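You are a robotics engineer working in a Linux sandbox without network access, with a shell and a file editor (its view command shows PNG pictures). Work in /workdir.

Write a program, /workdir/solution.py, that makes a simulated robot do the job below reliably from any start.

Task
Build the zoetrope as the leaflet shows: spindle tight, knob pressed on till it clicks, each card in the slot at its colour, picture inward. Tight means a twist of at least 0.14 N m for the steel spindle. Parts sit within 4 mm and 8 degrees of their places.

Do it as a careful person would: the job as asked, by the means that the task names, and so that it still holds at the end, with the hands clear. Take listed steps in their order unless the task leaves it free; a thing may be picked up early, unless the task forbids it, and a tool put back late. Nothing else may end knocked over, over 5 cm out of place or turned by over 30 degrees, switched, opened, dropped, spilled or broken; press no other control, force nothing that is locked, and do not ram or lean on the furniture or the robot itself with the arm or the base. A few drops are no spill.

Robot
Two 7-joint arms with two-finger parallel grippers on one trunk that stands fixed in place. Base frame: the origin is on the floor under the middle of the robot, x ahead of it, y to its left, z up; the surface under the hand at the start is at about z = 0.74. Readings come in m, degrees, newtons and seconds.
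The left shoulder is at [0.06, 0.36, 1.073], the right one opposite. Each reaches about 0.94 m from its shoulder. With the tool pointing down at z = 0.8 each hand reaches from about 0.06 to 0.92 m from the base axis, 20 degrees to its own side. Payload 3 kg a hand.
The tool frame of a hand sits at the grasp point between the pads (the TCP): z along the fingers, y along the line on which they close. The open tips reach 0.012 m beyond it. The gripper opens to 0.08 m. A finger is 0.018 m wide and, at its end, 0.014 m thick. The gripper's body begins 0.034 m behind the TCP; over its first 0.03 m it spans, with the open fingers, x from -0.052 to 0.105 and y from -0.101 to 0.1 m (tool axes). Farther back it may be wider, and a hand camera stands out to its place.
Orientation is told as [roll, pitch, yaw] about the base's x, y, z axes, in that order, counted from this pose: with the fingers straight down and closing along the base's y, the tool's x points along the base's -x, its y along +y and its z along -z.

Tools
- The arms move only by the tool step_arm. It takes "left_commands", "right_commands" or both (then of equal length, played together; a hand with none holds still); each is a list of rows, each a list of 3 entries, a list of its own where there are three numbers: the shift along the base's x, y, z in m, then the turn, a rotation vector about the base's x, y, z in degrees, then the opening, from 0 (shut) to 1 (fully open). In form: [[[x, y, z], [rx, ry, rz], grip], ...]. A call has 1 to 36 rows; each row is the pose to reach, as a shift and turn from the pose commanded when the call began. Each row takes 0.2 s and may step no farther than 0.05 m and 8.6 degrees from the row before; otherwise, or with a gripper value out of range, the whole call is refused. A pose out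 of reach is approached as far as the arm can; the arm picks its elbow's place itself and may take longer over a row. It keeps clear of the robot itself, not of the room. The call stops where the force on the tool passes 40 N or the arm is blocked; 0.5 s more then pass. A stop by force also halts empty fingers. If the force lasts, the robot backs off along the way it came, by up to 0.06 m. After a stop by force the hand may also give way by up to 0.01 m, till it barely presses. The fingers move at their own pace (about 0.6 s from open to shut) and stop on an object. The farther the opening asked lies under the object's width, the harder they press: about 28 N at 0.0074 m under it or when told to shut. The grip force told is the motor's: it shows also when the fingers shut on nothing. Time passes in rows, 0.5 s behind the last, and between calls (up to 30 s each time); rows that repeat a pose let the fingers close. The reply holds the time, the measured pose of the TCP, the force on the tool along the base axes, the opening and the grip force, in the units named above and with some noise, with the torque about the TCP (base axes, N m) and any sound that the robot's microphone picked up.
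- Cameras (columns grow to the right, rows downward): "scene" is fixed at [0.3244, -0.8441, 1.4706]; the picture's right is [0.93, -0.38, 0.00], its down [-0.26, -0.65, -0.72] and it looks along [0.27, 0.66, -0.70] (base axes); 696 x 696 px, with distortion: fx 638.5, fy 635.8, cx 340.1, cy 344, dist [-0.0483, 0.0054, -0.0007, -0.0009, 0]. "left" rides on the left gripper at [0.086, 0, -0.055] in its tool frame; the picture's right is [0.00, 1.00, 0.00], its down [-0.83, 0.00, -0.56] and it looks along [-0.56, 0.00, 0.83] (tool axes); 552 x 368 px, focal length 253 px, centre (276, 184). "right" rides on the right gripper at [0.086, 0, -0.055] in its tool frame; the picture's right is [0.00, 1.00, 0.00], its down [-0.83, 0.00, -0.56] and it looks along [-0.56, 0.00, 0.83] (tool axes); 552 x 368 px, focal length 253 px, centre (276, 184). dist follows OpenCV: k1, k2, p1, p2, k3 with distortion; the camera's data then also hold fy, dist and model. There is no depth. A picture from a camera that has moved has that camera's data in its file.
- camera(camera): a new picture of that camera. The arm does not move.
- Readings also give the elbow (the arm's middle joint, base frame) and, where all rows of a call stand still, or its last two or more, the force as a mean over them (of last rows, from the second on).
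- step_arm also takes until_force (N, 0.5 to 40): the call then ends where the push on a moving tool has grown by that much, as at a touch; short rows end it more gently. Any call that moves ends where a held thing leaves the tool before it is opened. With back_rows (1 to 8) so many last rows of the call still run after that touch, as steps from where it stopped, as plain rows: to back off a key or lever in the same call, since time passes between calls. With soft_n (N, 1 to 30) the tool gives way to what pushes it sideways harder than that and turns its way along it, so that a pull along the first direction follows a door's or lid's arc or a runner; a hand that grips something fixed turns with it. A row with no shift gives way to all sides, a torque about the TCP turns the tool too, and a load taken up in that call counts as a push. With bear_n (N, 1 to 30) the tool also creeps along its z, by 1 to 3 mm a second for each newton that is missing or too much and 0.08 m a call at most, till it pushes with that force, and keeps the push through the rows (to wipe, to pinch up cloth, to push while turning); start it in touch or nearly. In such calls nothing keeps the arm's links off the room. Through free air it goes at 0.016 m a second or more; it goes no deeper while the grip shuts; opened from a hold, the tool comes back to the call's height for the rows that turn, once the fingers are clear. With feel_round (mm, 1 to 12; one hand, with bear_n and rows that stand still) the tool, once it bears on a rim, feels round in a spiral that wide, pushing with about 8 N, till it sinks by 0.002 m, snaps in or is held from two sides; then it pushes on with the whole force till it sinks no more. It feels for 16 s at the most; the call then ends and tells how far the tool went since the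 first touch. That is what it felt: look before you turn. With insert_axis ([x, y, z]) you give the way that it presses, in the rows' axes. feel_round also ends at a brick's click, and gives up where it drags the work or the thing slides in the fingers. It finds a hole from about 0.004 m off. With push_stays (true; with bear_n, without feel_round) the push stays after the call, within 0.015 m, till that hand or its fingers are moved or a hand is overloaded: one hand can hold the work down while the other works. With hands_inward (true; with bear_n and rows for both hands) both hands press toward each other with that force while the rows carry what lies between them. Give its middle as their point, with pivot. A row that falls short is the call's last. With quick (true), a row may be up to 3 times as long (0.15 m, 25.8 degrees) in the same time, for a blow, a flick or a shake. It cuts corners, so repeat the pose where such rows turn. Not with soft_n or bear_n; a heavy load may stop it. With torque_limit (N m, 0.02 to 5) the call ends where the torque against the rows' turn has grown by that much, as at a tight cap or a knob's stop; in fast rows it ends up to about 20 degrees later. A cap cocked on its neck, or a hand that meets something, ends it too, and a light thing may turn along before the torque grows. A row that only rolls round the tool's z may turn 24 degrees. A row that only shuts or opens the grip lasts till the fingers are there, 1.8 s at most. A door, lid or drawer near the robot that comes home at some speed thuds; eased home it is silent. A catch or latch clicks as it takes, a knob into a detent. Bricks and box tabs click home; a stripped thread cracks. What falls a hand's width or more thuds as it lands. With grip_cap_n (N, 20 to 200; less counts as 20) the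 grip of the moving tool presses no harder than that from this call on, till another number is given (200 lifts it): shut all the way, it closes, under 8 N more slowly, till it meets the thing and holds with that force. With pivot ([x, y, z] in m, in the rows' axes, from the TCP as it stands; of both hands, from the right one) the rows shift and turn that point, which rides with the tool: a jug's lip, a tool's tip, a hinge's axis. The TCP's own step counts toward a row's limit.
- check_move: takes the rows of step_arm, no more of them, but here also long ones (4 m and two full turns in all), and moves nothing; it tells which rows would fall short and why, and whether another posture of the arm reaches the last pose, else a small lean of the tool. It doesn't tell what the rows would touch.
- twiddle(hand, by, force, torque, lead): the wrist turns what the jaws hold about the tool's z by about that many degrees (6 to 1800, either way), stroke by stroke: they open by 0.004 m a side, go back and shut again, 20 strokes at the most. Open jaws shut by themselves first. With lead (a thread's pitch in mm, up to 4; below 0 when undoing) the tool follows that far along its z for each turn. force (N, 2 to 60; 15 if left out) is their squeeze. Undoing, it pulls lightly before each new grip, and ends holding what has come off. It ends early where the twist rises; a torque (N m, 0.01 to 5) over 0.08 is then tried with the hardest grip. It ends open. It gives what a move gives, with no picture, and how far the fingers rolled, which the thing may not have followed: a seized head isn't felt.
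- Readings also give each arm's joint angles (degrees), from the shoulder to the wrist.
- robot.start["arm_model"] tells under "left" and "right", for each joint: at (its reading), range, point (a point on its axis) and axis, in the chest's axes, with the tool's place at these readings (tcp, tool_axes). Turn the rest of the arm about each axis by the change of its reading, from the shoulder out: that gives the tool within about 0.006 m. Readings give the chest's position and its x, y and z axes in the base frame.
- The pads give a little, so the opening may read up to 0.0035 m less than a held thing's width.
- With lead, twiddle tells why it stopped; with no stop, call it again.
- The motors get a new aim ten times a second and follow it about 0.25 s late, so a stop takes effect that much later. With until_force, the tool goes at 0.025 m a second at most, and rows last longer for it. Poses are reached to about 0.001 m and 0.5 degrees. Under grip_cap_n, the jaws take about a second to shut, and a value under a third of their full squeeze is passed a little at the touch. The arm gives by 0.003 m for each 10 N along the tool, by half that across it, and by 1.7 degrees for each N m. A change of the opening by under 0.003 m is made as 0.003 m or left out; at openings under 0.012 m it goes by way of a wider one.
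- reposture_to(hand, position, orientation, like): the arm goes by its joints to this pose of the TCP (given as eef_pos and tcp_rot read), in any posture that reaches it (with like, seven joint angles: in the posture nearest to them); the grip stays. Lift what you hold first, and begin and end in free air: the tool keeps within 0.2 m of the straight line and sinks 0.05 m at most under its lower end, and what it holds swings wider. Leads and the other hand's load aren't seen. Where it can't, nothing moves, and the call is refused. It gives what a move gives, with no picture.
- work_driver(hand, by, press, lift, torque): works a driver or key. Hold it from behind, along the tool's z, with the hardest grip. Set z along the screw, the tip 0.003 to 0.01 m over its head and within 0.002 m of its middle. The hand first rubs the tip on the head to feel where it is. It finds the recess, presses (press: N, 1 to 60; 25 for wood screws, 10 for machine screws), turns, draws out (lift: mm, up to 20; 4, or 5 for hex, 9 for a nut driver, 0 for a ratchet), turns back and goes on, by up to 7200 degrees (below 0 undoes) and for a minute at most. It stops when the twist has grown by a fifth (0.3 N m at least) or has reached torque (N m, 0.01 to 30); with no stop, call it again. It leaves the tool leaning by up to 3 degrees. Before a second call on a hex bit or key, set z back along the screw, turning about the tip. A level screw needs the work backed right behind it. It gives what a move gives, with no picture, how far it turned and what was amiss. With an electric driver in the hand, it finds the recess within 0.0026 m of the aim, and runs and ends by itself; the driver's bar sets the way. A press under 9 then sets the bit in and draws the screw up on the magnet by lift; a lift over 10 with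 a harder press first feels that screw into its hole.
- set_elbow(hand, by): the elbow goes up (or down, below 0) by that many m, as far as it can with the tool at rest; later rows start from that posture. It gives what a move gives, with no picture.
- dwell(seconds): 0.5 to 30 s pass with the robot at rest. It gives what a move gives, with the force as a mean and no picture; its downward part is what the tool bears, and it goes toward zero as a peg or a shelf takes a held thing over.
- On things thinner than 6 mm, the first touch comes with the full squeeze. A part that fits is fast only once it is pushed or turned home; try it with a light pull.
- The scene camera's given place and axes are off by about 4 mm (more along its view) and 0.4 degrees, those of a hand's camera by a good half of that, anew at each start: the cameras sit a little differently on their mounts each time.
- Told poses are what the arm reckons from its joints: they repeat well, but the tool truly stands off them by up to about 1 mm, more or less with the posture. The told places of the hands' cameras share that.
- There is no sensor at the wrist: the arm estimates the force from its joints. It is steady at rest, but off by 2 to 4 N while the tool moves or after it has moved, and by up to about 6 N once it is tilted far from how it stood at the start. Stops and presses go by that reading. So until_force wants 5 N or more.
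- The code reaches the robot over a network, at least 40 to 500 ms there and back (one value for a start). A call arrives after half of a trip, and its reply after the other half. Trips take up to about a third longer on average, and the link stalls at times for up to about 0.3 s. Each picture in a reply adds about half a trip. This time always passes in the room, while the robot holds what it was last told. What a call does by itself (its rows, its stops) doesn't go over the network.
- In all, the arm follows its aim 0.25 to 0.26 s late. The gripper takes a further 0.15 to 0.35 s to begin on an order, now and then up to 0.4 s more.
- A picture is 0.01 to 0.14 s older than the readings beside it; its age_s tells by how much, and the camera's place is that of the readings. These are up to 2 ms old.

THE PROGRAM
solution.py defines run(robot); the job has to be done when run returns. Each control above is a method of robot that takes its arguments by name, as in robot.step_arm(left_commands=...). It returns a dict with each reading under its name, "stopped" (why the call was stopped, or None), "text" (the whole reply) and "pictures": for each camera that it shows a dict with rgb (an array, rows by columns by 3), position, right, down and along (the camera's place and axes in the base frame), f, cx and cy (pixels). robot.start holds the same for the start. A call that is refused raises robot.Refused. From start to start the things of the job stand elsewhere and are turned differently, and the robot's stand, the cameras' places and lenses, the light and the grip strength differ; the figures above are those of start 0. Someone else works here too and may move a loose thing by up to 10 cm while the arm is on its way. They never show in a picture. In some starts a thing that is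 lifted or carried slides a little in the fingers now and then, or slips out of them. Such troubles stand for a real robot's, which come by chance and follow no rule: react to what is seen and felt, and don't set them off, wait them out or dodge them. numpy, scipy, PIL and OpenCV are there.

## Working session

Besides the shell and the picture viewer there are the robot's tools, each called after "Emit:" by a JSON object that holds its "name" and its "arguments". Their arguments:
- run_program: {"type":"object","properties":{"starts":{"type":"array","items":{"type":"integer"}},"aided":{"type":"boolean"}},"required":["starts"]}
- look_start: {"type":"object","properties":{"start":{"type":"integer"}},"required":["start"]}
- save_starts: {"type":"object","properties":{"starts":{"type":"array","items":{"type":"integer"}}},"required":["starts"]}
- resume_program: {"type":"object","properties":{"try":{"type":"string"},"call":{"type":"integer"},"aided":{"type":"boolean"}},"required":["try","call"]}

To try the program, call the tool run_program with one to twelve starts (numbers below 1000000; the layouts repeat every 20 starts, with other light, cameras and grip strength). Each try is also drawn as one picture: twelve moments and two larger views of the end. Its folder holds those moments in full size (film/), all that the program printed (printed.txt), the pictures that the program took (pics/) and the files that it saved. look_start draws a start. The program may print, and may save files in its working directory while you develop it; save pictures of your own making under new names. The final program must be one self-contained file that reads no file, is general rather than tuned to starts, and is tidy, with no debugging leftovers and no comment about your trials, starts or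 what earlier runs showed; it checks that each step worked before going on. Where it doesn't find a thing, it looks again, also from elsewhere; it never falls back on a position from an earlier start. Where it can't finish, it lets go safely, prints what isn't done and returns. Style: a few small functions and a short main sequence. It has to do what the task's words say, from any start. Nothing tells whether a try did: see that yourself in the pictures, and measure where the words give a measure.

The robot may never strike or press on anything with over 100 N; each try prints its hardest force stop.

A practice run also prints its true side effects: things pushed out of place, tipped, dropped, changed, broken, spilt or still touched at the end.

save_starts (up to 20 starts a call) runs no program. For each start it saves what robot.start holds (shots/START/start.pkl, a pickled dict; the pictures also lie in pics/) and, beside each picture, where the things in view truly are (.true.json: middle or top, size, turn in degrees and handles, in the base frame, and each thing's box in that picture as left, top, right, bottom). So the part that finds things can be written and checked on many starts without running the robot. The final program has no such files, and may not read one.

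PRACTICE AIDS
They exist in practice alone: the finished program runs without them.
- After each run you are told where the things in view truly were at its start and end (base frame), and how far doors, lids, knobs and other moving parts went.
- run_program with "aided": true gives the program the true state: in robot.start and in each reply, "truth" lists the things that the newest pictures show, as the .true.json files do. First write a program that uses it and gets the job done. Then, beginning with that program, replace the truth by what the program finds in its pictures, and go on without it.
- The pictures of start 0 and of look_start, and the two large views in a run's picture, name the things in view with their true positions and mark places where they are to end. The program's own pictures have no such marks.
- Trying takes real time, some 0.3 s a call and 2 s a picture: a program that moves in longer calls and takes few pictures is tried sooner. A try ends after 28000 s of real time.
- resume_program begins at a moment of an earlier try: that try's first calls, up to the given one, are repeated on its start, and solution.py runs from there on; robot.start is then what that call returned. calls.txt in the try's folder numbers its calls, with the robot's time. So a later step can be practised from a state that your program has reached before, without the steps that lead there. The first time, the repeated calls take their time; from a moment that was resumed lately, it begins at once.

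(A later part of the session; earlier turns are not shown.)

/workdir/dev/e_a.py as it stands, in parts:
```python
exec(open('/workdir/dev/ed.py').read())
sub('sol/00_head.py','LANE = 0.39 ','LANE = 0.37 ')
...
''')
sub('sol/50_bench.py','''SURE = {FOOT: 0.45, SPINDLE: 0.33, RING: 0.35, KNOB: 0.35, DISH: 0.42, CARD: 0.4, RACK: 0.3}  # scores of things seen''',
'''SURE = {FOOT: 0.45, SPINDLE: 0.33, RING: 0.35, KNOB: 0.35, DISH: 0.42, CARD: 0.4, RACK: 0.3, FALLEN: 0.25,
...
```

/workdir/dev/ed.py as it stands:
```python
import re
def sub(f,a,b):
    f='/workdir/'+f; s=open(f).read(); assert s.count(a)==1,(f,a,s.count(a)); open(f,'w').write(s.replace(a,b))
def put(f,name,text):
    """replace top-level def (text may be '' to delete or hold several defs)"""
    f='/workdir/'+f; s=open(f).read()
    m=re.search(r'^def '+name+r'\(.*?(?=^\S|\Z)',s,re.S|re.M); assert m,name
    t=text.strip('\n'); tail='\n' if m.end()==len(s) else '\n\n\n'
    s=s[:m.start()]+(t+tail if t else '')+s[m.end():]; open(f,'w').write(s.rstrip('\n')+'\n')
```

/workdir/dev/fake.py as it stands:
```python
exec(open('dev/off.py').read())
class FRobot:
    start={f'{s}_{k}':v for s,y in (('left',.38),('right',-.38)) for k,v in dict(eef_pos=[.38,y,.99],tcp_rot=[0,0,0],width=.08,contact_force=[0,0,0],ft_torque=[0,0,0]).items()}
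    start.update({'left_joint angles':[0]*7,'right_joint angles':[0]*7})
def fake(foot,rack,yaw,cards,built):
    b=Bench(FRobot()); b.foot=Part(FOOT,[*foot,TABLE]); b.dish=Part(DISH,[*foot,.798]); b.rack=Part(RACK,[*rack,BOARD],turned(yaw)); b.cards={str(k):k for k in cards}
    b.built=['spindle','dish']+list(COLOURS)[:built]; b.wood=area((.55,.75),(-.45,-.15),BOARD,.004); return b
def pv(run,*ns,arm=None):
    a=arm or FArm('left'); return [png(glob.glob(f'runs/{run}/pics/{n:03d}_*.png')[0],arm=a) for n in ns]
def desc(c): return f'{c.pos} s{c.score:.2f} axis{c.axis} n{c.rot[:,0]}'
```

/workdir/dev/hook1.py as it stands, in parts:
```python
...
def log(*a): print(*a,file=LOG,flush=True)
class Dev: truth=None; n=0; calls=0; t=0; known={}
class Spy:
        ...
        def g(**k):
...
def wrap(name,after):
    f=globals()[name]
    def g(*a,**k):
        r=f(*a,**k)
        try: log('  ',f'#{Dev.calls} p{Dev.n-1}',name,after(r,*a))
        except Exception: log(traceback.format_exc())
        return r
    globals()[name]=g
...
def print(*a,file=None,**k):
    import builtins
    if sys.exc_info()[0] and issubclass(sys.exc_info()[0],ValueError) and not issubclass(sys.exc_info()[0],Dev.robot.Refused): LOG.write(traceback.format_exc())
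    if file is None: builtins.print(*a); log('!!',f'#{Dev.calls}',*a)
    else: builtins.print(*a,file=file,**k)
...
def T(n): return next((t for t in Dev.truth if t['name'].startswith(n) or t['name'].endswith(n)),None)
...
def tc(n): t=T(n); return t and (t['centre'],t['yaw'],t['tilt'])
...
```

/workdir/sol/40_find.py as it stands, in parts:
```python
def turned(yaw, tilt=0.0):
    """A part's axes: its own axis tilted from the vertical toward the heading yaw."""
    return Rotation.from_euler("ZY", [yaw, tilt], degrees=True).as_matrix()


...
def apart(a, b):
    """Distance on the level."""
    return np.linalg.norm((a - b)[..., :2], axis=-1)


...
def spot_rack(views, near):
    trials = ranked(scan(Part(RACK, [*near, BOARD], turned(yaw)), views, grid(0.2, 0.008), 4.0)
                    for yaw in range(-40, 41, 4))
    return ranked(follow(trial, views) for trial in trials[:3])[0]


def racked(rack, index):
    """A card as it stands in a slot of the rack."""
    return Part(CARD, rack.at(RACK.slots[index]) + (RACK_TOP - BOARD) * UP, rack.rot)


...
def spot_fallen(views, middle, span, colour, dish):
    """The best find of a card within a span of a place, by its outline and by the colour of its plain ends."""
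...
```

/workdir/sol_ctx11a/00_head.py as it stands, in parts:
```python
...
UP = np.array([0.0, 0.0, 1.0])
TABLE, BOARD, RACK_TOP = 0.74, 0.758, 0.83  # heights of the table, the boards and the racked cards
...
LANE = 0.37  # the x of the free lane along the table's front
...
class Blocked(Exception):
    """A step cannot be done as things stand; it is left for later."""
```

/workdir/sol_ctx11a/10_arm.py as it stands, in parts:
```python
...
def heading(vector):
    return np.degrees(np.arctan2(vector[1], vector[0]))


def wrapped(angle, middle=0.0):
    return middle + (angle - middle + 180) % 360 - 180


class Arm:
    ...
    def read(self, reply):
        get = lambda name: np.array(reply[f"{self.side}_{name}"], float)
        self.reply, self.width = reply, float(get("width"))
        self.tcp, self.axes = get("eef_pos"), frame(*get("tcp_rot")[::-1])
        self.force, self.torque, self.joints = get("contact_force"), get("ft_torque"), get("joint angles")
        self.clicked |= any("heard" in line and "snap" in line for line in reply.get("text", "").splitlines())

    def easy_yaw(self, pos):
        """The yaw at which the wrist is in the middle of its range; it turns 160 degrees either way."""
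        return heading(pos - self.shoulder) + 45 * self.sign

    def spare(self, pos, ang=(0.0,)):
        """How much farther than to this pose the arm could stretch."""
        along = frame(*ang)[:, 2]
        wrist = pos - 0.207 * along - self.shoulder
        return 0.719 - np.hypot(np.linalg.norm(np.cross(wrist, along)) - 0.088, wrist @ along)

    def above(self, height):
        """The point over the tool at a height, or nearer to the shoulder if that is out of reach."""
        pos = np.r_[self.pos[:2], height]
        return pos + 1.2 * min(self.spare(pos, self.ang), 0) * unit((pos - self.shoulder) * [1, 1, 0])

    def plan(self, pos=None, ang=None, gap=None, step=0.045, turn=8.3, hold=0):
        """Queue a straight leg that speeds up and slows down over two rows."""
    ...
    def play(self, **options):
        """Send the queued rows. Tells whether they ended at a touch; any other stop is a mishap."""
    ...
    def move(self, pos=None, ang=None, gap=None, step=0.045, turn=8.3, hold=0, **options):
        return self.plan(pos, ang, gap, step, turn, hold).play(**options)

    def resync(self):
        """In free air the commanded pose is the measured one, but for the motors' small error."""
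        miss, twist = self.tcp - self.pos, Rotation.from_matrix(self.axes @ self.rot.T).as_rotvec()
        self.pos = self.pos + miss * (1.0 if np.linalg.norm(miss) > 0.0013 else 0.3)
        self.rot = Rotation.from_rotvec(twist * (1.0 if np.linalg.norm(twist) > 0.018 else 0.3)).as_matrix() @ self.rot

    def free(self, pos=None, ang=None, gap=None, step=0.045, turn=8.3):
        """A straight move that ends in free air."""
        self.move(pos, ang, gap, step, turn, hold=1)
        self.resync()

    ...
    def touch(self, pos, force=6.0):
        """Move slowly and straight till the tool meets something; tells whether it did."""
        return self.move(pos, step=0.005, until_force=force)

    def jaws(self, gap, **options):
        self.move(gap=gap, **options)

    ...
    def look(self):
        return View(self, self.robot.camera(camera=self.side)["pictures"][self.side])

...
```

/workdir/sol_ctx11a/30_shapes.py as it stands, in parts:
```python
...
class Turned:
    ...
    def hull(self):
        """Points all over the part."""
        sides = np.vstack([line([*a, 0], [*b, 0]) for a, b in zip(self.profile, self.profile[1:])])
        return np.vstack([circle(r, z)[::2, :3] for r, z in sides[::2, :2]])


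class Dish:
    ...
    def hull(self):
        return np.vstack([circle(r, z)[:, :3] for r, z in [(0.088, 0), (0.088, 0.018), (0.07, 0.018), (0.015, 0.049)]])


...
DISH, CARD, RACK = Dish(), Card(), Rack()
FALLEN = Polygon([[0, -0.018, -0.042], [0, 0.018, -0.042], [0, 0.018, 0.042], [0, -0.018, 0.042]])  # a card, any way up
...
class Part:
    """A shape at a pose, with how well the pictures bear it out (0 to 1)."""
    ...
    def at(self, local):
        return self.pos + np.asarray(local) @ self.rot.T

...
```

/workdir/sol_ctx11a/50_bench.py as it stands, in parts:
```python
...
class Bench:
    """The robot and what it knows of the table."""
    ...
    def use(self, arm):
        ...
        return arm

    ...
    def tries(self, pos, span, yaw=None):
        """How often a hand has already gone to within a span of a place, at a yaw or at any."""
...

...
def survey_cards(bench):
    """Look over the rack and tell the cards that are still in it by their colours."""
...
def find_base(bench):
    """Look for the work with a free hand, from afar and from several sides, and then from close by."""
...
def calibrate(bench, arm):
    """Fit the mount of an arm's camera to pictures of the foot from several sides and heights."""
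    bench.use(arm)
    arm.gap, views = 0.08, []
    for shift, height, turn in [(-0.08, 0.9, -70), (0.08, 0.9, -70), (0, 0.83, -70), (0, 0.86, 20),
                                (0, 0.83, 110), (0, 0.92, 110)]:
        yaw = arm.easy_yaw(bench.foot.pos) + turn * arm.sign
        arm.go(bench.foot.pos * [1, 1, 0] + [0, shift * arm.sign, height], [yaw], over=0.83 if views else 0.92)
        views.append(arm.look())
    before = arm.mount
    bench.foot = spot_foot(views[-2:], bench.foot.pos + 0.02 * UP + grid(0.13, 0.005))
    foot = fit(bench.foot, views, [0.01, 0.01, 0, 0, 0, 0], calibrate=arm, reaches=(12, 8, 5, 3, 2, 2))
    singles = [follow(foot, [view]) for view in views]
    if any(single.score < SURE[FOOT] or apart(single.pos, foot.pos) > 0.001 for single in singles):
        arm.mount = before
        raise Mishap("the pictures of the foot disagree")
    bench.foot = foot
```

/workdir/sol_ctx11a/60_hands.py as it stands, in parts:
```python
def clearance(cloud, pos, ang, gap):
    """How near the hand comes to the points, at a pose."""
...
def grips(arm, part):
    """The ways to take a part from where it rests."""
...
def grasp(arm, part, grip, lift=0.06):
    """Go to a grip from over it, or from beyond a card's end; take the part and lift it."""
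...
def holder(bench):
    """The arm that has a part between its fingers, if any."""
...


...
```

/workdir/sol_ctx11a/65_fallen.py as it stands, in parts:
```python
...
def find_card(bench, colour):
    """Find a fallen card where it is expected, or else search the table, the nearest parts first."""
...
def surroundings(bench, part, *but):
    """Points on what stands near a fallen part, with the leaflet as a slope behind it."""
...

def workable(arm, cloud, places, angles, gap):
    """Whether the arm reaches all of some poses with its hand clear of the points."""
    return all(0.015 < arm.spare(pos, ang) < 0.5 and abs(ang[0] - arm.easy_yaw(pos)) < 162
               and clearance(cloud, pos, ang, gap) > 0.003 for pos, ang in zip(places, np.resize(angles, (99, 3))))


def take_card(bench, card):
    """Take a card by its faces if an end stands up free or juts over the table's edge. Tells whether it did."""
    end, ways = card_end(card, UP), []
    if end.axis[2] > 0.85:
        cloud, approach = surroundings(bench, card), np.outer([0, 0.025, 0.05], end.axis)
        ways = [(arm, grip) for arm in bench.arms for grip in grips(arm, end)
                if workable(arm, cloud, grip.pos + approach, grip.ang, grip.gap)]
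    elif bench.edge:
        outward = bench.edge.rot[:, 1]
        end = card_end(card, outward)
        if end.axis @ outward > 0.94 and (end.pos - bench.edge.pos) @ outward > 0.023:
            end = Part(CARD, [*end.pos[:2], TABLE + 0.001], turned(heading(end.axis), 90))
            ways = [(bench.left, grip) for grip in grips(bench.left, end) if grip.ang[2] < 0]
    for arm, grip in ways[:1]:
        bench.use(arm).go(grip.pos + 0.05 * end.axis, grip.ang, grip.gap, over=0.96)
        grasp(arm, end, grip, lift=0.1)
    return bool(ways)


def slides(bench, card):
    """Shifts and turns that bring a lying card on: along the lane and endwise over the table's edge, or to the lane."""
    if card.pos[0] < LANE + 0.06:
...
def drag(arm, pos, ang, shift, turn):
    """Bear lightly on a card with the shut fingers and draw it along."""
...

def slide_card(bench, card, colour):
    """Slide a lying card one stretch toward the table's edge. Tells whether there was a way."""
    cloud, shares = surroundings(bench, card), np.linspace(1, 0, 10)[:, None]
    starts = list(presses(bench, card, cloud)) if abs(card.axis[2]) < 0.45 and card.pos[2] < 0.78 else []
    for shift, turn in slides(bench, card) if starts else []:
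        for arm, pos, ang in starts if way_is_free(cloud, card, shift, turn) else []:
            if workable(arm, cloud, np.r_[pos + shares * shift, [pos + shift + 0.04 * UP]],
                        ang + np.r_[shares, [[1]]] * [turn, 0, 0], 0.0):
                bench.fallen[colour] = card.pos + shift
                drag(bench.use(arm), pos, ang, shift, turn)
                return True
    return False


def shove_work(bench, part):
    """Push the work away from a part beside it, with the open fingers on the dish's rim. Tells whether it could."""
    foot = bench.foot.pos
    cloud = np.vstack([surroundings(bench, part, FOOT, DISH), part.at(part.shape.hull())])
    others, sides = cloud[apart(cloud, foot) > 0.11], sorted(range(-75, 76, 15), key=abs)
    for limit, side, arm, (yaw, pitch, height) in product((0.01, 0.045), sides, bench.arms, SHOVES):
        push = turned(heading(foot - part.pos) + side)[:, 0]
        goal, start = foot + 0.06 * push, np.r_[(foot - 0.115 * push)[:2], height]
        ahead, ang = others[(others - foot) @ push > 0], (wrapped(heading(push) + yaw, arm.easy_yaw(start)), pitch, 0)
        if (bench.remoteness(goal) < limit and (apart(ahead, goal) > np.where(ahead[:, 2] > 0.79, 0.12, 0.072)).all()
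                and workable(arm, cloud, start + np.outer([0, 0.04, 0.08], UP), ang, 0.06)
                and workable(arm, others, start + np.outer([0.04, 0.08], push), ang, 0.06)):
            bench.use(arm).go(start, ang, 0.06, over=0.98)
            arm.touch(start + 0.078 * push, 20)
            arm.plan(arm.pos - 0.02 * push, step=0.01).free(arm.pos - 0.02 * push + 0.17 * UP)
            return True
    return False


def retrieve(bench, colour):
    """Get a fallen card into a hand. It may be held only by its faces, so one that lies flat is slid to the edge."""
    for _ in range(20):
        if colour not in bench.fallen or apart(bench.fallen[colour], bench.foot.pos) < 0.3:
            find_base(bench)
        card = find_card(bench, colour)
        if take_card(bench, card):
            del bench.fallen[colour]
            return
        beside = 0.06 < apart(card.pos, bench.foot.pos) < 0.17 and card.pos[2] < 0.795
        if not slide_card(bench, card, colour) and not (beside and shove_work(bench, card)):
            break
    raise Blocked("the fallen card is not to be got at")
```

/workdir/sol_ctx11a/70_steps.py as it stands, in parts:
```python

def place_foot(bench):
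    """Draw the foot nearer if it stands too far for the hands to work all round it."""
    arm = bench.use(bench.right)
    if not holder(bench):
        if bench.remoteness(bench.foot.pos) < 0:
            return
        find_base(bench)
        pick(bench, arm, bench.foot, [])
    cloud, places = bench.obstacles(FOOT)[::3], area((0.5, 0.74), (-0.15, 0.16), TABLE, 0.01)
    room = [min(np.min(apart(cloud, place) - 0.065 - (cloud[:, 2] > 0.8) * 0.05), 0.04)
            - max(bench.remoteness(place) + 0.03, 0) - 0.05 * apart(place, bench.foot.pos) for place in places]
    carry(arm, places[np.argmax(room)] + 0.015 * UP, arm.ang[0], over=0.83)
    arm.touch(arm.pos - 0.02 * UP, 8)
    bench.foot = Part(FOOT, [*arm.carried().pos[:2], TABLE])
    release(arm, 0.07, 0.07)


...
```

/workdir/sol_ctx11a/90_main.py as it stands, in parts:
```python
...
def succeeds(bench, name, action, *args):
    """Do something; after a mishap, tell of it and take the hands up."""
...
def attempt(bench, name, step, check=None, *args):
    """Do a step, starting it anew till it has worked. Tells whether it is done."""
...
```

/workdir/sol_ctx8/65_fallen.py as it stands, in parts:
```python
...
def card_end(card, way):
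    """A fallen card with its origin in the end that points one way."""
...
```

```bash
cd /workdir; python - <<'E'
exec(open('dev/ed.py').read())
F='sol/65_fallen.py'
put(F,'workable','''
def workable(arm, cloud, places, angles, gap):
    """Whether the arm reaches all of some poses, with its hand clear of the points and of the other arm's side."""
    return all(0.015 < arm.spare(pos, ang) < 0.5 and abs(ang[0] - arm.easy_yaw(pos)) < 162 and pos[1] * arm.sign < 0.15
               and clearance(cloud, pos, ang, gap) > 0.003 for pos, ang in zip(places, np.resize(angles, (99, 3))))
''')
put(F,'take_card','''
def take_card(bench, card):
    """Take a card by its faces if an end stands up free or juts over the table's edge. Tells whether it did."""
    end, ways = card_end(card, UP), []
    if end.axis[2] > 0.78:
        cloud, approach = surroundings(bench, card), np.outer([0, 0.025, 0.05], end.axis)
        spots = [Part(CARD, end.at([0, shift, 0]), end.rot) for shift in (0, -0.008, 0.008, -0.015, 0.015)]
        ways = [(arm, grip) for spot in spots for arm in bench.arms for grip in grips(arm, spot)
                if workable(arm, cloud, grip.pos + approach, grip.ang, grip.gap) and not bench.tries(grip.pos, 0.003)]
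    elif bench.edge:
        outward = bench.edge.rot[:, 1]
        end = card_end(card, outward)
        if end.axis @ outward > 0.94 and (end.pos - bench.edge.pos) @ outward > 0.023:
            end = Part(CARD, [*end.pos[:2], TABLE + 0.001], turned(heading(end.axis), 90))
            ways = [(bench.left, grip) for grip in grips(bench.left, end) if grip.ang[2] < 0]
    for arm, grip in ways[:1]:
        bench.tried.append((grip.pos, grip.ang[0]))
        bench.use(arm).go(grip.pos + 0.05 * end.axis, grip.ang, grip.gap, over=0.96)
        grasp(arm, end, grip, lift=0.1)
    return bool(ways)
''')
sub(F,'''def slide_card(bench, card, colour):
    """Slide a lying card one stretch toward the table's edge. Tells whether there was a way."""''','''def slide_card(bench, card):
    """Slide a lying card one stretch toward the table's edge. Tells whether there was a way."""''')
sub(F,'''                bench.fallen[colour] = card.pos + shift
                drag(bench.use(arm), pos, ang, shift, turn)
                return True
    return False
''','''                drag(bench.use(arm), pos, ang, shift, turn)
                card.pos = card.pos + shift
                return True
    return False


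def nudge_card(bench, card):
    """Push a card that rests aslant off what it leans on, downhill if there is room. Tells whether there was a way."""
    cloud, edges = surroundings(bench, card), card.at(FALLEN.hull())
    downhill = heading(card.rot[:, 0] * card.rot[2, 0])
    levels = [level for level in (TABLE, BOARD, 0.775, 0.79, 0.805) if edges[:, 2].max() > level + 0.002]
    for side, level, turn, arm in product(sorted(range(-120, 121, 30), key=abs), levels, (0, 180, 90, 270), bench.arms):
        push, met = turned(downhill + side)[:, 0], edges[edges[:, 2] > level + 0.002]
        behind = met.mean(0) - (0.022 - ((met - met.mean(0)) @ push).min()) * push
        start, ang = np.r_[behind[:2], level + 0.013], (wrapped(downhill + side + turn, arm.easy_yaw(behind)), 0, 0)
        if (not bench.tries(start, 0.01)
                and workable(arm, np.vstack([cloud, edges]), start + np.outer([0, 0.025, 0.05], UP), ang, 0.0)
                and workable(arm, cloud, start + np.outer(np.linspace(0, 0.08, 9), push), ang, 0.0)):
            bench.tried.append((start, ang[0]))
            bench.use(arm).go(start + 0.03 * UP, ang, 0.0, over=0.94)
            arm.free(start + 0.01 * UP)
            if arm.touch(start):
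                arm.free(arm.pos + 0.001 * UP)
            arm.touch(arm.pos + 0.08 * push, 8)
            arm.plan(arm.pos + 0.02 * UP, step=0.01).free(arm.above(0.94))
            card.pos = card.pos + 0.05 * push
            return True
    return False
''')
put(F,'retrieve','''
def retrieve(bench, colour):
    """Get a fallen card into a hand. It may be held only by its faces, so one that lies flat is slid to the edge."""
    for _ in range(20):
        if colour not in bench.fallen or apart(bench.fallen[colour], bench.foot.pos) < 0.3:
            find_base(bench)
        card = find_card(bench, colour)
        if take_card(bench, card):
            del bench.fallen[colour]
            return
        aslant, unmoved = abs(card.rot[2, 0]) < 0.97, bench.tries(card.pos, 0.004) % 2
        moves = [slide_card, nudge_card] if aslant == unmoved else [nudge_card, slide_card]
        if 0.06 < apart(card.pos, bench.foot.pos) < 0.17 and card.pos[2] < 0.795:
            moves.insert(moves.index(nudge_card), shove_work)
        place = card.pos
        if not any(move(bench, card) for move in moves):
            break
        bench.tried.append((place, 0))
        bench.fallen[colour] = card.pos
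    raise Blocked("the fallen card is not to be got at")
''')
sub('sol/50_bench.py','''    bench.use(arm)
    arm.gap, views = 0.08, []''','''    place_foot(bench)
    bench.use(arm)
    arm.gap, views = 0.08, []''')
E
cat > dev/t_f.py <<'E'
exec(open('dev/fake.py').read())
class A:
    def __init__(s,a): s.a=a
    def go(s,*k,**kk): print('   GO',s.a.side,k); raise StopIteration
def tryit(f,b,c):
    b.use=A
    try: print(f.__name__,f(b,c))
    except StopIteration: print(f.__name__,'ok')
b=fake((.59,.007),(.643,.327),-1,[0,4,7],8)
for ns,P,col in (((726,728,730),[.5,.31,.755],'brown'),((1268,1270,1272),[.48,.24,.755],'teal')):
    vs=pv('054_start1039',*ns); c=spot_fallen(vs,np.array(P),.04,col,b.dish); print(desc(c))
    for cards in ([0,4,7],[]):
        b.cards={str(k):k for k in cards}; b.tried=[]
        for f in (slide_card,nudge_card,nudge_card,nudge_card): t0=time.time(); tryit(f,b,c)
vs=pv('054_start1041',396,398,400,402); b=fake((.66,-.013),(.62,.36),1,[],0); b.rack=spot_rack(vs,(.62,.36)); print(b.rack.pos,heading(b.rack.rot[:,0]),b.rack.score)
k=min(range(12),key=lambda k:apart(racked(b.rack,k).pos,np.array([.587,.364,0]))); print(k,racked(b.rack,k).pos)
c=spot_fallen(pv('054_start1041',463,465,467),np.array([.564,.346,.79]),.03,'red',b.dish)
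for cards in (range(12),[k]):
    b.cards={str(k):k for k in cards}; b.tried=[]
    for f in (take_card,take_card,take_card,nudge_card,nudge_card): tryit(f,b,c)
E
python dev/t_f.py
```

```text
[0.5001 0.3173 0.7611] s0.57 axis[-0.8926 -0.0461 -0.4485] n[ 0.4493 -0.0085 -0.8933]
   GO left (array([0.4694, 0.3151, 0.7823]), array([-171.0434,  -14.    ,    0.    ]), 0.0)
slide_card ok
nudge_card False
nudge_card False
nudge_card False
   GO left (array([0.473 , 0.3106, 0.7823]), array([-111.0434,  -14.    ,    0.    ]), 0.0)
slide_card ok
   GO left (array([0.5605, 0.3179, 0.801 ]), (np.float64(-181.07741314301308), 0, 0), 0.0)
nudge_card ok
   GO left (array([0.5604, 0.2965, 0.801 ]), (np.float64(-31.077413143013075), 0, 0), 0.0)
nudge_card ok
   GO left (array([0.5607, 0.3389, 0.801 ]), (np.float64(-151.07741314301308), 0, 0), 0.0)
nudge_card ok
[0.4866 0.2368 0.7574] s0.62 axis[-0.9203 -0.0007 -0.3913] n[ 0.3911  0.0286 -0.9199]
   GO left (array([0.4566, 0.2328, 0.7803]), array([-137.088,  -14.   ,    0.   ]), 0.0)
slide_card ok
nudge_card False
nudge_card False
nudge_card False
   GO left (array([0.4591, 0.2312, 0.7803]), array([-107.088,  -14.   ,    0.   ]), 0.0)
slide_card ok
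   GO left (array([0.5482, 0.2399, 0.801 ]), (np.float64(-175.81442390477622), 0, 0), 0.0)
nudge_card ok
   GO left (array([0.5502, 0.2205, 0.801 ]), (np.float64(-205.81442390477622), 0, 0), 0.0)
nudge_card ok
   GO left (array([0.5477, 0.2597, 0.801 ]), (np.float64(-145.81442390477622), 0, 0), 0.0)
nudge_card ok
[0.6164 0.3626 0.758 ] 1.0535972540011613 0.6808029230993323
4 [0.5834 0.362  0.83  ]
take_card False
take_card False
take_card False
nudge_card False
nudge_card False
   GO left (array([0.6036, 0.3629, 0.8742]), (np.float64(-65.80426883790668), np.float64(0.6739665331405591), np.float64(-28.007007741154055)), 0.022)
take_card ok
   GO left (array([0.6069, 0.3556, 0.8741]), (np.float64(-65.80426883790668), np.float64(0.6739665331405591), np.float64(-28.007007741154055)), 0.022)
take_card ok
   GO left (array([0.6097, 0.3492, 0.874 ]), (np.float64(-65.80426883790668), np.float64(0.6739665331405591), np.float64(-28.007007741154055)), 0.022)
take_card ok
nudge_card False
nudge_card False
```

```bash
cd /workdir; python - <<'E'
exec(open('dev/ed.py').read())
F='sol/65_fallen.py'
sub(F,'''        ways = [(arm, grip) for spot in spots for arm in bench.arms for grip in grips(arm, spot)
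                if workable(arm, cloud, grip.pos + approach, grip.ang, grip.gap) and not bench.tries(grip.pos, 0.003)]
''','''        ways = [(arm, grip) for spot in spots for arm in bench.arms for grip in grips(arm, spot)
                if workable(arm, cloud, grip.pos + approach, grip.ang, grip.gap) and not bench.tries(grip.pos, 0.003)
                and clearance(cloud, grip.pos, grip.ang, grip.width) > 0]
''')
put(F,'nudge_card','''
def pushes(card):
    """Where the shut fingers can start to push a card by its edge, and toward what heading; downhill and low first."""
    edges, downhill = card.at(FALLEN.hull()), heading(card.rot[:, 0] * card.rot[2, 0])
    for side, level in product(sorted(range(-120, 121, 30), key=abs), (TABLE, BOARD, 0.775, 0.79, 0.805)):
        axes = turned(downhill + side)
        met = edges[edges[:, 2] > level + 0.002] @ axes
        for aside in (0, -0.012, 0.012) if len(met) else ():
            yield axes @ [met[:, 0].min() - 0.022, met[:, 1].mean() + aside, level + 0.013], downhill + side


def nudge_card(bench, card):
    """Push a card that rests aslant off what it leans on. Tells whether there was a way."""
    cloud = surroundings(bench, card)
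    around = np.vstack([cloud, card.at(FALLEN.hull())])
    for (start, way), turn, arm in product(pushes(card), (0, 180, 90, 270), bench.arms):
        push, ang = 0.08 * turned(way)[:, 0], (wrapped(way + turn, arm.easy_yaw(start)), 0, 0)
        if (not bench.tries(start, 0.008) and workable(arm, around, start + np.outer([0, 0.025, 0.05], UP), ang, 0.0)
                and workable(arm, cloud, start + np.outer(np.linspace(0, 1, 9), push), ang, 0.0)):
            bench.tried.append((start, ang[0]))
            bench.use(arm).go(start + 0.03 * UP, ang, 0.0, over=0.94)
            if arm.touch(start):
                arm.free(arm.pos + 0.001 * UP)
            arm.touch(arm.pos + push, 8)
            arm.plan(arm.pos + 0.02 * UP, step=0.01).free(arm.above(0.94))
            card.pos = card.pos + 0.6 * push
            return True
    return False
''')
E
sed -i 's/^for ns,P,col in (((726/for ns,P,col in 0*(((726/' dev/t_f.py; python dev/t_f.py
```

```text
[0.6164 0.3626 0.758 ] 1.0535972540011613 0.6808029230993323
4 [0.5834 0.362  0.83  ]
take_card False
take_card False
take_card False
nudge_card False
nudge_card False
take_card False
take_card False
take_card False
nudge_card False
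nudge_card False
```

```bash
cd /workdir; cat >> dev/t_f.py <<'E'
cloud=surroundings(b,c); around=np.vstack([cloud,c.at(FALLEN.hull())]); out=[]
for start,way in pushes(c):
    for turn in (0,90):
        ang=(way+turn,0,0); push=.08*turned(way)[:,0]
        out.append((min(clearance(around,start+h*UP,ang,0) for h in (0,.025,.05)),min(clearance(cloud,start+s*push,ang,0) for s in np.linspace(0,1,9)),start,round(way),turn))
for o in sorted(out,key=lambda o:-min(o[:2]))[:12]: print(np.round(o[:2],4),*o[2:])
E
python dev/t_f.py | tail -12
```

```text
[0.0015 0.0032] [0.561 0.309 0.803] -275 90
[0.0054 0.0007] [0.5642 0.3122 0.818 ] -275 90
[ 0.0009 -0.0004] [0.5525 0.3846 0.818 ] -65 90
[ 0.0006 -0.0004] [0.5859 0.3115 0.818 ] -245 90
[-0.0013  0.0029] [0.5494 0.3834 0.803 ] -65 90
[-0.0016  0.0029] [0.5829 0.3102 0.803 ] -245 90
[ 0.0015 -0.0021] [0.5338 0.3678 0.803 ] -35 90
[ 0.0068 -0.0029] [0.5386 0.3678 0.818 ] -35 90
[-0.004 -0.004] [0.6003 0.3813 0.818 ] -125 90
[-0.0003 -0.004 ] [0.5905 0.3882 0.818 ] -125 0
[-0.0017 -0.004 ] [0.5958 0.3909 0.818 ] -95 90
[ 0.0016 -0.004 ] [0.5996 0.3751 0.818 ] -155 0
```

```bash
cd /workdir; python - <<'E'
exec(open('dev/ed.py').read())
F='sol/65_fallen.py'
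sub(F,'for aside in (0, -0.012, 0.012) if','for aside in (0, -0.008, 0.008, -0.016, 0.016) if')
sub(F,'''    cloud = surroundings(bench, card)
    around = np.vstack([cloud, card.at(FALLEN.hull())])
''','''    cloud, edges = surroundings(bench, card), card.at(FALLEN.hull())
''')
sub(F,'''        if (not bench.tries(start, 0.008) and workable(arm, around, start + np.outer([0, 0.025, 0.05], UP), ang, 0.0)
                and workable(arm, cloud, start + np.outer(np.linspace(0, 1, 9), push), ang, 0.0)):''','''        path = np.r_[start + np.outer(np.linspace(0, 1, 9), push), [start + 0.04 * UP]]
        if not bench.tries(start, 0.007) and clearance(edges, start, ang, 0) > 0 and workable(arm, cloud, path, ang, 0):''')
E
time python dev/t_f.py | head -18
cat > dev/x11.py <<'E'

# practice harness: cards are let fall over the rack and brought as far as the lane
import random
class Reached(Exception): pass
_slides=slides
def slides(b,card):
    if card.pos[0]<LANE+.06 and abs(card.rot[2,0])>.97 and card.pos[2]<.75: raise Reached
    return _slides(b,card)
wrap('nudge_card',lambda r,b,c:f'{r} {b.tried[-1] if r else ""}')
find_base=lambda b:None
def dump(b,colour,pos,yaw):
    arm=b.left; place=racked(b.rack,b.cards.pop(colour)); place.pos[:2]=T(colour+' zoe')['centre'][:2] if T(colour+' zoe') else place.pos[:2]
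    grip=min(grips(arm,place),key=lambda g:abs(g.ang[0]+90))
    arm.go(grip.pos+.03*UP,grip.ang,.024); arm.free(grip.pos); arm.jaws(0.0); arm.plan(arm.pos+.02*UP,step=.01).plan(arm.pos+.11*UP).plan(pos,[yaw]).play(); arm.jaws(.02); arm.move(hold=3); arm.resync()
def _run(robot):
    b=Bench(robot); Dev.bench=b; r=random.Random(Dev.start)
    for s in [("survey", survey),("left camera", calibrate, None, b.left)]: attempt(b,*s)
    survey_cards(b)
    order=sorted(b.cards,key=lambda c:b.cards[c]//3+r.random()*1.2)
    for c in order[:NDUMP]: dump(b,c,np.array([.4+.04*r.random(),.55+.1*r.random(),.9]),-90)
    todo=[]
    for c in order[NDUMP:NDUMP+NDROP]:
        p=b.rack.at([r.uniform(-.14,.03),r.uniform(-.12,.08),0]); dump(b,c,np.r_[p[:2],r.uniform(.9,.98)],r.uniform(-120,0)); b.left.look(); log('DROP',c,tc(c+' zoe'))
        todo.append(c)
        for c in todo[::-1]:
            t=T(c+' zoe')
            if t: b.fallen[c]=np.array(t['centre'])
            log(f'== {c} #{Dev.calls} t{Dev.t} real{time.time()-Dev.t0:.0f}')
            try:
                for k in range(4):
                    if succeeds(b,c,retrieve,c): break
                arm=holder(b)
                if arm: log('RESULT taken',c); arm.go(np.array([.42,.6,.92]),[-90]); arm.jaws(.02); arm.held=None; todo.remove(c)
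                else: log('RESULT mishaps',c); todo.remove(c)
            except Reached: log('RESULT lane',c,tc(c+' zoe')); todo.remove(c)
            except Blocked as e: log('RESULT blocked',c,e,tc(c+' zoe'))
    log('END',Dev.t,time.time()-Dev.t0,todo)
NDUMP,NDROP=4,4
E
bash dev/mk3.sh dev/x11.py
```

```text
[0.6164 0.3626 0.758 ] 1.0535972540011613 0.6808029230993323
4 [0.5834 0.362  0.83  ]
take_card False
take_card False
take_card False
   GO left (array([0.557 , 0.3094, 0.833 ]), (np.float64(-185.4458216753594), 0, 0), 0.0)
nudge_card ok
nudge_card False
take_card False
take_card False
take_card False
   GO left (array([0.5793, 0.3085, 0.833 ]), (np.float64(-155.44582167535944), 0, 0), 0.0)
nudge_card ok
   GO left (array([0.5458, 0.3818, 0.833 ]), (np.float64(24.55417832464056), 0, 0), 0.0)
nudge_card ok
[0.008  0.0043] [0.5602 0.3126 0.818 ] -275 90
[0.0036 0.0036] [0.5823 0.3099 0.818 ] -245 90
[0.0034 0.0036] [0.5489 0.383  0.818 ] -65 90
real	0m9.382s
user	0m13.445s
sys	0m0.366s
```

Emit:
{"name": "run_program", "arguments": {"starts": [301,304,308,313,315,319], "aided": true}}

```text
start 301: the program crashed; ended at 505 s after 226 calls; force stops 0; side effects: none; picture: runs/055_start301/film.png
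truly, at the start (base frame, m): zoetrope foot middle [0.659, -0.01, 0.757], turned -41.0 degrees; brass bearing ring middle [0.525, -0.258, 0.763], turned -75.0 degrees; red zoetrope card middle [0.516, 0.434, 0.788], turned -89.0 degrees; orange zoetrope card middle [0.585, 0.291, 0.788], turned -89.0 degrees; yellow zoetrope card middle [0.715, 0.366, 0.788], turned -89.0 degrees; green zoetrope card middle [0.582, 0.435, 0.788], turned -89.0 degrees; teal zoetrope card middle [0.651, 0.293, 0.788], turned -89.0 degrees; blue zoetrope card middle [0.517, 0.362, 0.788], turned -89.0 degrees; purple zoetrope card middle [0.648, 0.437, 0.788], turned -89.0 degrees; pink zoetrope card middle [0.717, 0.294, 0.788], turned -89.0 degrees; brown zoetrope card middle [0.583, 0.363, 0.788], turned -89.0 degrees; grey zoetrope card middle [0.714, 0.438, 0.788], turned -89.0 degrees; white zoetrope card middle [0.519, 0.29, 0.788], turned -89.0 degrees; black zoetrope card middle [0.649, 0.365, 0.788], turned -89.0 degrees; slotted zoetrope dish middle [0.657, -0.335, 0.773], turned 0.0 degrees; steel spindle middle [0.526, -0.148, 0.751], turned -24.0 degrees
truly, at the end (base frame, m): zoetrope foot middle [0.659, -0.01, 0.757], turned -41.0 degrees; brass bearing ring middle [0.525, -0.258, 0.763], turned -75.0 degrees; orange zoetrope card middle [0.388, 0.336, 0.741], turned -10.0 degrees; yellow zoetrope card middle [0.713, 0.366, 0.788], turned -89.0 degrees; teal zoetrope card middle [0.649, 0.293, 0.788], turned -89.0 degrees; purple zoetrope card middle [0.452, 0.337, 0.741], turned 0.0 degrees; pink zoetrope card middle [0.715, 0.294, 0.788], turned -89.0 degrees; grey zoetrope card middle [0.712, 0.438, 0.788], turned -89.0 degrees; black zoetrope card middle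 [0.649, 0.365, 0.788], turned -89.0 degrees; slotted zoetrope dish middle [0.657, -0.335, 0.773], turned 0.0 degrees; steel spindle middle [0.526, -0.148, 0.751], turned -24.0 degrees; spindle knob middle [0.535, -0.397, 0.767], turned -87.0 degrees; zoetrope card board middle [0.622, 0.364, 0.749], turned -89.0 degrees; zoetrope parts board middle [0.643, -0.321, 0.749], turned -87.0 degrees
purple: the left arm does not reach
purple: the left arm does not reach
purple: the left arm does not reach
purple: the left arm does not reach
Traceback (most recent call last):
  File "solution.py", line 1917, in run
    try: _run(Dev.robot)
         ~~~~^^^^^^^^^^^
  File "solution.py", line 1943, in _run
    p=b.rack.at([r.uniform(-.14,.03),r.uniform(-.12,.08),0]); dump(b,c,np.r_[p[:2],r.uniform(.9,.98)],r.uniform(-120,0)); b.left.look(); log('DROP',c,tc(c+' zoe'))
                                                              ~~~~^^^^^^^^^^^^^^^^^^^^^^^^^^^^^^^^^^^^^^^^^^^^^^^^^^^^^^
  File "solution.py", line 1934, in dump
    arm.go(grip.pos+.03*UP,grip.ang,.024); arm.free(grip.pos); arm.jaws(0.0); arm.plan(arm.pos+.02*UP,step=.01).plan(arm.pos+.11*UP).plan(pos,[yaw]).play(); arm.jaws(.02); arm.move(hold=3); arm.resync()
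    ~~~~~~^^^^^^^^^^^^^^^^^^^^^^^^^^^^^^^
  File "solution.py", line 182, in go
    self.unwind()
    ~~~~~~~~~~~^^
  File "solution.py", line 174, in unwind
    self.free(self.above(max(self.pos[2], 1.03)))
    ~~~~~~~~~^^^^^^^^^^^^^^^^^^^^^^^^^^^^^^^^^^^^
  File "solution.py", line 147, in free
    self.move(pos, ang, gap, step, turn, hold=1)
    ~~~~~~~~~^^^^^^^^^^^^^^^^^^^^^^^^^^^^^^^^^^^
  File "solution.py", line 137, in move
    return self.plan(pos, ang, gap, step, turn, hold).play(**options)
           ~~~~~~~~~~~~~~~~~~~~~~~~~~~~~~~~~~~~~~~~~~~~~~~^^^^^^^^^^^
  File "solution.py", line 127, in play
    raise Mishap(f"the {self.side} arm " + (stopped or "does not reach"))
<run_path>.Mishap: the left arm does not reach

start 304: the program ran to its end; ended at 514 s after 227 calls; force stops 0; side effects: none; picture: runs/055_start304/film.png
truly, at the start (base frame, m): zoetrope foot middle [0.651, -0.027, 0.757], turned -175.0 degrees; brass bearing ring middle [0.609, -0.154, 0.752], turned 171.0 degrees; red zoetrope card middle [0.506, 0.355, 0.788], turned -84.0 degrees; orange zoetrope card middle [0.587, 0.219, 0.788], turned -84.0 degrees; yellow zoetrope card middle [0.71, 0.306, 0.788], turned -84.0 degrees; green zoetrope card middle [0.571, 0.362, 0.788], turned -84.0 degrees; teal zoetrope card middle [0.653, 0.227, 0.788], turned -84.0 degrees; blue zoetrope card middle [0.514, 0.283, 0.788], turned -84.0 degrees; purple zoetrope card middle [0.637, 0.37, 0.788], turned -84.0 degrees; pink zoetrope card middle [0.719, 0.234, 0.788], turned -84.0 degrees; brown zoetrope card middle [0.579, 0.291, 0.788], turned -84.0 degrees; grey zoetrope card middle [0.702, 0.377, 0.788], turned -84.0 degrees; white zoetrope card middle [0.522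, 0.212, 0.788], turned -84.0 degrees; black zoetrope card middle [0.645, 0.298, 0.788], turned -84.0 degrees; slotted zoetrope dish middle [0.693, -0.303, 0.773], turned -106.0 degrees; steel spindle middle [0.541, -0.136, 0.758], turned 90.0 degrees
truly, at the end (base frame, m): zoetrope foot middle [0.651, -0.027, 0.757], turned -175.0 degrees; brass bearing ring middle [0.609, -0.154, 0.752], turned 171.0 degrees; red zoetrope card middle [0.369, 0.606, 0.741], turned -90.0 degrees; orange zoetrope card middle [0.321, 0.297, 0.741], turned -121.0 degrees; yellow zoetrope card middle [0.707, 0.306, 0.788], turned -83.0 degrees; green zoetrope card middle [0.335, 0.251, 0.743], turned -179.0 degrees; teal zoetrope card middle [0.379, 0.259, 0.741], turned -9.0 degrees; blue zoetrope card middle [0.371, 0.569, 0.741], turned -90.0 degrees; purple zoetrope card middle [0.375, 0.607, 0.744], turned -90.0 degrees; pink zoetrope card middle [0.718, 0.235, 0.788], turned -83.0 degrees; brown zoetrope card middle [0.392, 0.645, 0.741], turned -90.0 degrees; grey zoetrope card middle [0.698, 0.377, 0.788], turned -83.0 degrees; white zoetrope card middle [0.482, 0.558, 0.741], turned -90.0 degrees; black zoetrope card middle [0.641, 0.298, 0.788], turned -83.0 degrees; slotted zoetrope dish middle [0.693, -0.303, 0.773], turned -106.0 degrees; steel spindle middle [0.541, -0.136, 0.758], turned 90.0 degrees

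start 308: the program ran to its end; ended at 595 s after 250 calls; force stops 0; side effects: none; picture: runs/055_start308/film.png
truly, at the start (base frame, m): zoetrope foot middle [0.635, 0.064, 0.757], turned -48.0 degrees; brass bearing ring middle [0.503, -0.194, 0.763], turned -103.0 degrees; red zoetrope card middle [0.552, 0.433, 0.788], turned -100.0 degrees; orange zoetrope card middle [0.591, 0.28, 0.788], turned -100.0 degrees; yellow zoetrope card middle [0.734, 0.327, 0.788], turned -100.0 degrees; green zoetrope card middle [0.617, 0.422, 0.788], turned -100.0 degrees; teal zoetrope card middle [0.656, 0.268, 0.788], turned -100.0 degrees; blue zoetrope card middle [0.539, 0.362, 0.788], turned -100.0 degrees; purple zoetrope card middle [0.682, 0.41, 0.788], turned -100.0 degrees; pink zoetrope card middle [0.721, 0.257, 0.788], turned -100.0 degrees; brown zoetrope card middle [0.604, 0.351, 0.788], turned -100.0 degrees; grey zoetrope card middle [0.747, 0.398, 0.788], turned -100.0 degrees; white zoetrope card middle [0.526, 0.292, 0.788], turned -100.0 degrees; black zoetrope card middle [0.669, 0.339, 0.788], turned -100.0 degrees; slotted zoetrope dish middle [0.73, -0.376, 0.773], turned 32.0 degrees; steel spindle middle [0.522, -0.244, 0.786], turned -99.0 degrees
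truly, at the end (base frame, m): zoetrope foot middle [0.635, 0.064, 0.757], turned -48.0 degrees; brass bearing ring middle [0.503, -0.194, 0.763], turned -103.0 degrees; red zoetrope card middle [0.365, 0.613, 0.741], turned -90.0 degrees; orange zoetrope card middle [0.307, 0.458, 0.741], turned -77.0 degrees; green zoetrope card middle [0.467, 0.608, 0.745], turned -88.0 degrees; teal zoetrope card middle [0.389, 0.476, 0.741], turned -77.0 degrees; blue zoetrope card middle [0.383, 0.596, 0.744], turned -90.0 degrees; purple zoetrope card middle [0.382, 0.424, 0.741], turned -98.0 degrees; brown zoetrope card middle [0.39, 0.591, 0.746], turned -89.0 degrees; grey zoetrope card middle [0.745, 0.399, 0.788], turned -100.0 degrees; white zoetrope card middle [0.358, 0.556, 0.741], turned -90.0 degrees; black zoetrope card middle [0.671, 0.339, 0.788], turned -100.0 degrees; slotted zoetrope dish middle [0.73, -0.376, 0.773], turned 32.0 degrees; steel spindle middle [0.522, -0.244, 0.786], turned -99.0 degrees; spindle knob middle [0.531, -0.355, 0.767], turned 42.0 degrees; zoetrope parts board middle [0.622, -0.33, 0.749], turned -99.0 degrees

start 313: the program crashed; ended at 421 s after 178 calls; force stops 0; side effects: none; picture: runs/055_start313/film.png
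truly, at the start (base frame, m): zoetrope foot middle [0.596, 0.009, 0.757], turned 24.0 degrees; brass bearing ring middle [0.752, -0.396, 0.763], turned -40.0 degrees; red zoetrope card middle [0.511, 0.369, 0.788], turned -94.0 degrees; orange zoetrope card middle [0.568, 0.221, 0.788], turned -94.0 degrees; yellow zoetrope card middle [0.704, 0.284, 0.788], turned -94.0 degrees; green zoetrope card middle [0.577, 0.364, 0.788], turned -94.0 degrees; teal zoetrope card middle [0.634, 0.216, 0.788], turned -94.0 degrees; blue zoetrope card middle [0.507, 0.297, 0.788], turned -94.0 degrees; purple zoetrope card middle [0.643, 0.36, 0.788], turned -94.0 degrees; pink zoetrope card middle [0.7, 0.212, 0.788], turned -94.0 degrees; brown zoetrope card middle [0.573, 0.293, 0.788], turned -94.0 degrees; grey zoetrope card middle [0.709, 0.356, 0.788], turned -94.0 degrees; white zoetrope card middle [0.502, 0.225, 0.788], turned -94.0 degrees; black zoetrope card middle [0.638, 0.288, 0.788], turned -94.0 degrees; slotted zoetrope dish middle [0.662, -0.281, 0.773], turned 165.0 degrees; steel spindle middle [0.532, -0.286, 0.786], turned -106.0 degrees
truly, at the end (base frame, m): zoetrope foot middle [0.596, 0.009, 0.757], turned 24.0 degrees; brass bearing ring middle [0.752, -0.396, 0.763], turned -40.0 degrees; red zoetrope card middle [0.359, 0.572, 0.741], turned -90.0 degrees; orange zoetrope card middle [0.506, 0.194, 0.759], turned -58.0 degrees; yellow zoetrope card middle [0.704, 0.284, 0.788], turned -94.0 degrees; green zoetrope card middle [0.369, 0.584, 0.746], turned -90.0 degrees; blue zoetrope card middle [0.363, 0.602, 0.743], turned -90.0 degrees; purple zoetrope card middle [0.643, 0.36, 0.788], turned -94.0 degrees; pink zoetrope card middle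 [0.699, 0.212, 0.788], turned -94.0 degrees; brown zoetrope card middle [0.382, 0.228, 0.741], turned -9.0 degrees; grey zoetrope card middle [0.709, 0.356, 0.788], turned -94.0 degrees; white zoetrope card middle [0.468, 0.612, 0.741], turned -90.0 degrees; black zoetrope card middle [0.419, 0.334, 0.741], turned -105.0 degrees; slotted zoetrope dish middle [0.662, -0.281, 0.773], turned 165.0 degrees; steel spindle middle [0.532, -0.286, 0.786], turned -106.0 degrees; spindle knob middle [0.477, -0.515, 0.749], turned 171.0 degrees
Traceback (most recent call last):
  File "solution.py", line 1917, in run
    try: _run(Dev.robot)
         ~~~~^^^^^^^^^^^
  File "solution.py", line 1943, in _run
    p=b.rack.at([r.uniform(-.14,.03),r.uniform(-.12,.08),0]); dump(b,c,np.r_[p[:2],r.uniform(.9,.98)],r.uniform(-120,0)); b.left.look(); log('DROP',c,tc(c+' zoe'))
                                                              ~~~~^^^^^^^^^^^^^^^^^^^^^^^^^^^^^^^^^^^^^^^^^^^^^^^^^^^^^^
  File "solution.py", line 1934, in dump
    arm.go(grip.pos+.03*UP,grip.ang,.024); arm.free(grip.pos); arm.jaws(0.0); arm.plan(arm.pos+.02*UP,step=.01).plan(arm.pos+.11*UP).plan(pos,[yaw]).play(); arm.jaws(.02); arm.move(hold=3); arm.resync()
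                                                                              ~~~~~~~~~~~~~~~~~~~~~~~~~~~~~~~~~~~~~~~~~~~~~~~~~~~~~~~~~~~~~~~~~~~~~~~~~~~^^
  File "solution.py", line 127, in play
    raise Mishap(f"the {self.side} arm " + (stopped or "does not reach"))
<run_path>.Mishap: the left arm stopped in row 13 (left hand): the held thing left the tool; the commanded pose is now the measured one

start 315: the program ran to its end; ended at 529 s after 241 calls; force stops 0; side effects: none; picture: runs/055_start315/film.png
truly, at the start (base frame, m): zoetrope foot middle [0.698, -0.007, 0.757], turned -137.0 degrees; brass bearing ring middle [0.45, -0.472, 0.745], turned -159.0 degrees; red zoetrope card middle [0.537, 0.422, 0.788], turned -84.0 degrees; orange zoetrope card middle [0.617, 0.285, 0.788], turned -84.0 degrees; yellow zoetrope card middle [0.741, 0.37, 0.788], turned -84.0 degrees; green zoetrope card middle [0.603, 0.429, 0.788], turned -84.0 degrees; teal zoetrope card middle [0.682, 0.292, 0.788], turned -84.0 degrees; blue zoetrope card middle [0.544, 0.35, 0.788], turned -84.0 degrees; purple zoetrope card middle [0.669, 0.435, 0.788], turned -84.0 degrees; pink zoetrope card middle [0.748, 0.298, 0.788], turned -84.0 degrees; brown zoetrope card middle [0.61, 0.357, 0.788], turned -84.0 degrees; grey zoetrope card middle [0.734, 0.441, 0.788], turned -84.0 degrees; white zoetrope card middle [0.551, 0.279, 0.788], turned -84.0 degrees; black zoetrope card middle [0.676, 0.363, 0.788], turned -84.0 degrees; slotted zoetrope dish middle [0.665, -0.289, 0.773], turned 75.0 degrees; steel spindle middle [0.489, -0.253, 0.786], turned -89.0 degrees
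truly, at the end (base frame, m): zoetrope foot middle [0.64, 0.009, 0.757], turned -137.0 degrees; brass bearing ring middle [0.45, -0.472, 0.745], turned -159.0 degrees; red zoetrope card middle [0.465, 0.642, 0.741], turned -90.0 degrees; orange zoetrope card middle [0.438, 0.553, 0.744], turned 178.0 degrees; yellow zoetrope card middle [0.74, 0.37, 0.788], turned -84.0 degrees; green zoetrope card middle [0.39, 0.415, 0.741], turned -120.0 degrees; teal zoetrope card middle [0.394, 0.137, 0.741], turned 0.0 degrees; blue zoetrope card middle [0.452, 0.527, 0.741], turned -180.0 degrees; purple zoetrope card middle [0.378, 0.224, 0.741], turned -102.0 degrees; pink zoetrope card middle [0.747, 0.298, 0.788], turned -84.0 degrees; brown zoetrope card middle [0.37, 0.553, 0.741], turned -90.0 degrees; grey zoetrope card middle [0.733, 0.441, 0.788], turned -84.0 degrees; white zoetrope card middle [0.45, 0.615, 0.743], turned -88.0 degrees; black zoetrope card middle [0.678, 0.364, 0.788], turned -84.0 degrees; slotted zoetrope dish middle [0.665, -0.289, 0.773], turned 75.0 degrees; steel spindle middle [0.489, -0.253, 0.786], turned -89.0 degrees

start 319: the program ran to its end; ended at 652 s after 252 calls; force stops 0; side effects: none; picture: runs/055_start319/film.png
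truly, at the start (base frame, m): zoetrope foot middle [0.586, 0.007, 0.757], turned 94.0 degrees; brass bearing ring middle [0.528, -0.361, 0.763], turned 22.0 degrees; red zoetrope card middle [0.546, 0.401, 0.788], turned -91.0 degrees; orange zoetrope card middle [0.61, 0.256, 0.788], turned -91.0 degrees; yellow zoetrope card middle [0.743, 0.326, 0.788], turned -91.0 degrees; green zoetrope card middle [0.612, 0.4, 0.788], turned -91.0 degrees; teal zoetrope card middle [0.676, 0.255, 0.788], turned -91.0 degrees; blue zoetrope card middle [0.545, 0.329, 0.788], turned -91.0 degrees; purple zoetrope card middle [0.678, 0.399, 0.788], turned -91.0 degrees; pink zoetrope card middle [0.742, 0.254, 0.788], turned -91.0 degrees; brown zoetrope card middle [0.611, 0.328, 0.788], turned -91.0 degrees; grey zoetrope card middle [0.744, 0.398, 0.788], turned -91.0 degrees; white zoetrope card middle [0.544, 0.257, 0.788], turned -91.0 degrees; black zoetrope card middle [0.677, 0.327, 0.788], turned -91.0 degrees; slotted zoetrope dish middle [0.668, -0.173, 0.773], turned -2.0 degrees; steel spindle middle [0.505, -0.22, 0.786], turned -76.0 degrees
truly, at the end (base frame, m): zoetrope foot middle [0.586, 0.007, 0.757], turned 94.0 degrees; brass bearing ring middle [0.528, -0.361, 0.763], turned 22.0 degrees; red zoetrope card middle [0.377, 0.567, 0.741], turned -90.0 degrees; orange zoetrope card middle [0.459, 0.543, 0.741], turned -180.0 degrees; yellow zoetrope card middle [0.742, 0.326, 0.788], turned -91.0 degrees; green zoetrope card middle [0.4, 0.54, 0.743], turned 164.0 degrees; teal zoetrope card middle [0.387, 0.234, 0.741], turned -36.0 degrees; blue zoetrope card middle [0.432, 0.569, 0.782], turned -93.0 degrees; purple zoetrope card middle [0.677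, 0.399, 0.788], turned -91.0 degrees; pink zoetrope card middle [0.741, 0.254, 0.788], turned -91.0 degrees; brown zoetrope card middle [0.348, 0.357, 0.741], turned 126.0 degrees; grey zoetrope card middle [0.743, 0.398, 0.788], turned -91.0 degrees; white zoetrope card middle [0.484, 0.628, 0.741], turned -90.0 degrees; black zoetrope card middle [0.379, 0.335, 0.741], turned -55.0 degrees; slotted zoetrope dish middle [0.668, -0.173, 0.773], turned -2.0 degrees; steel spindle middle [0.505, -0.22, 0.786], turned -76.0 degrees
```

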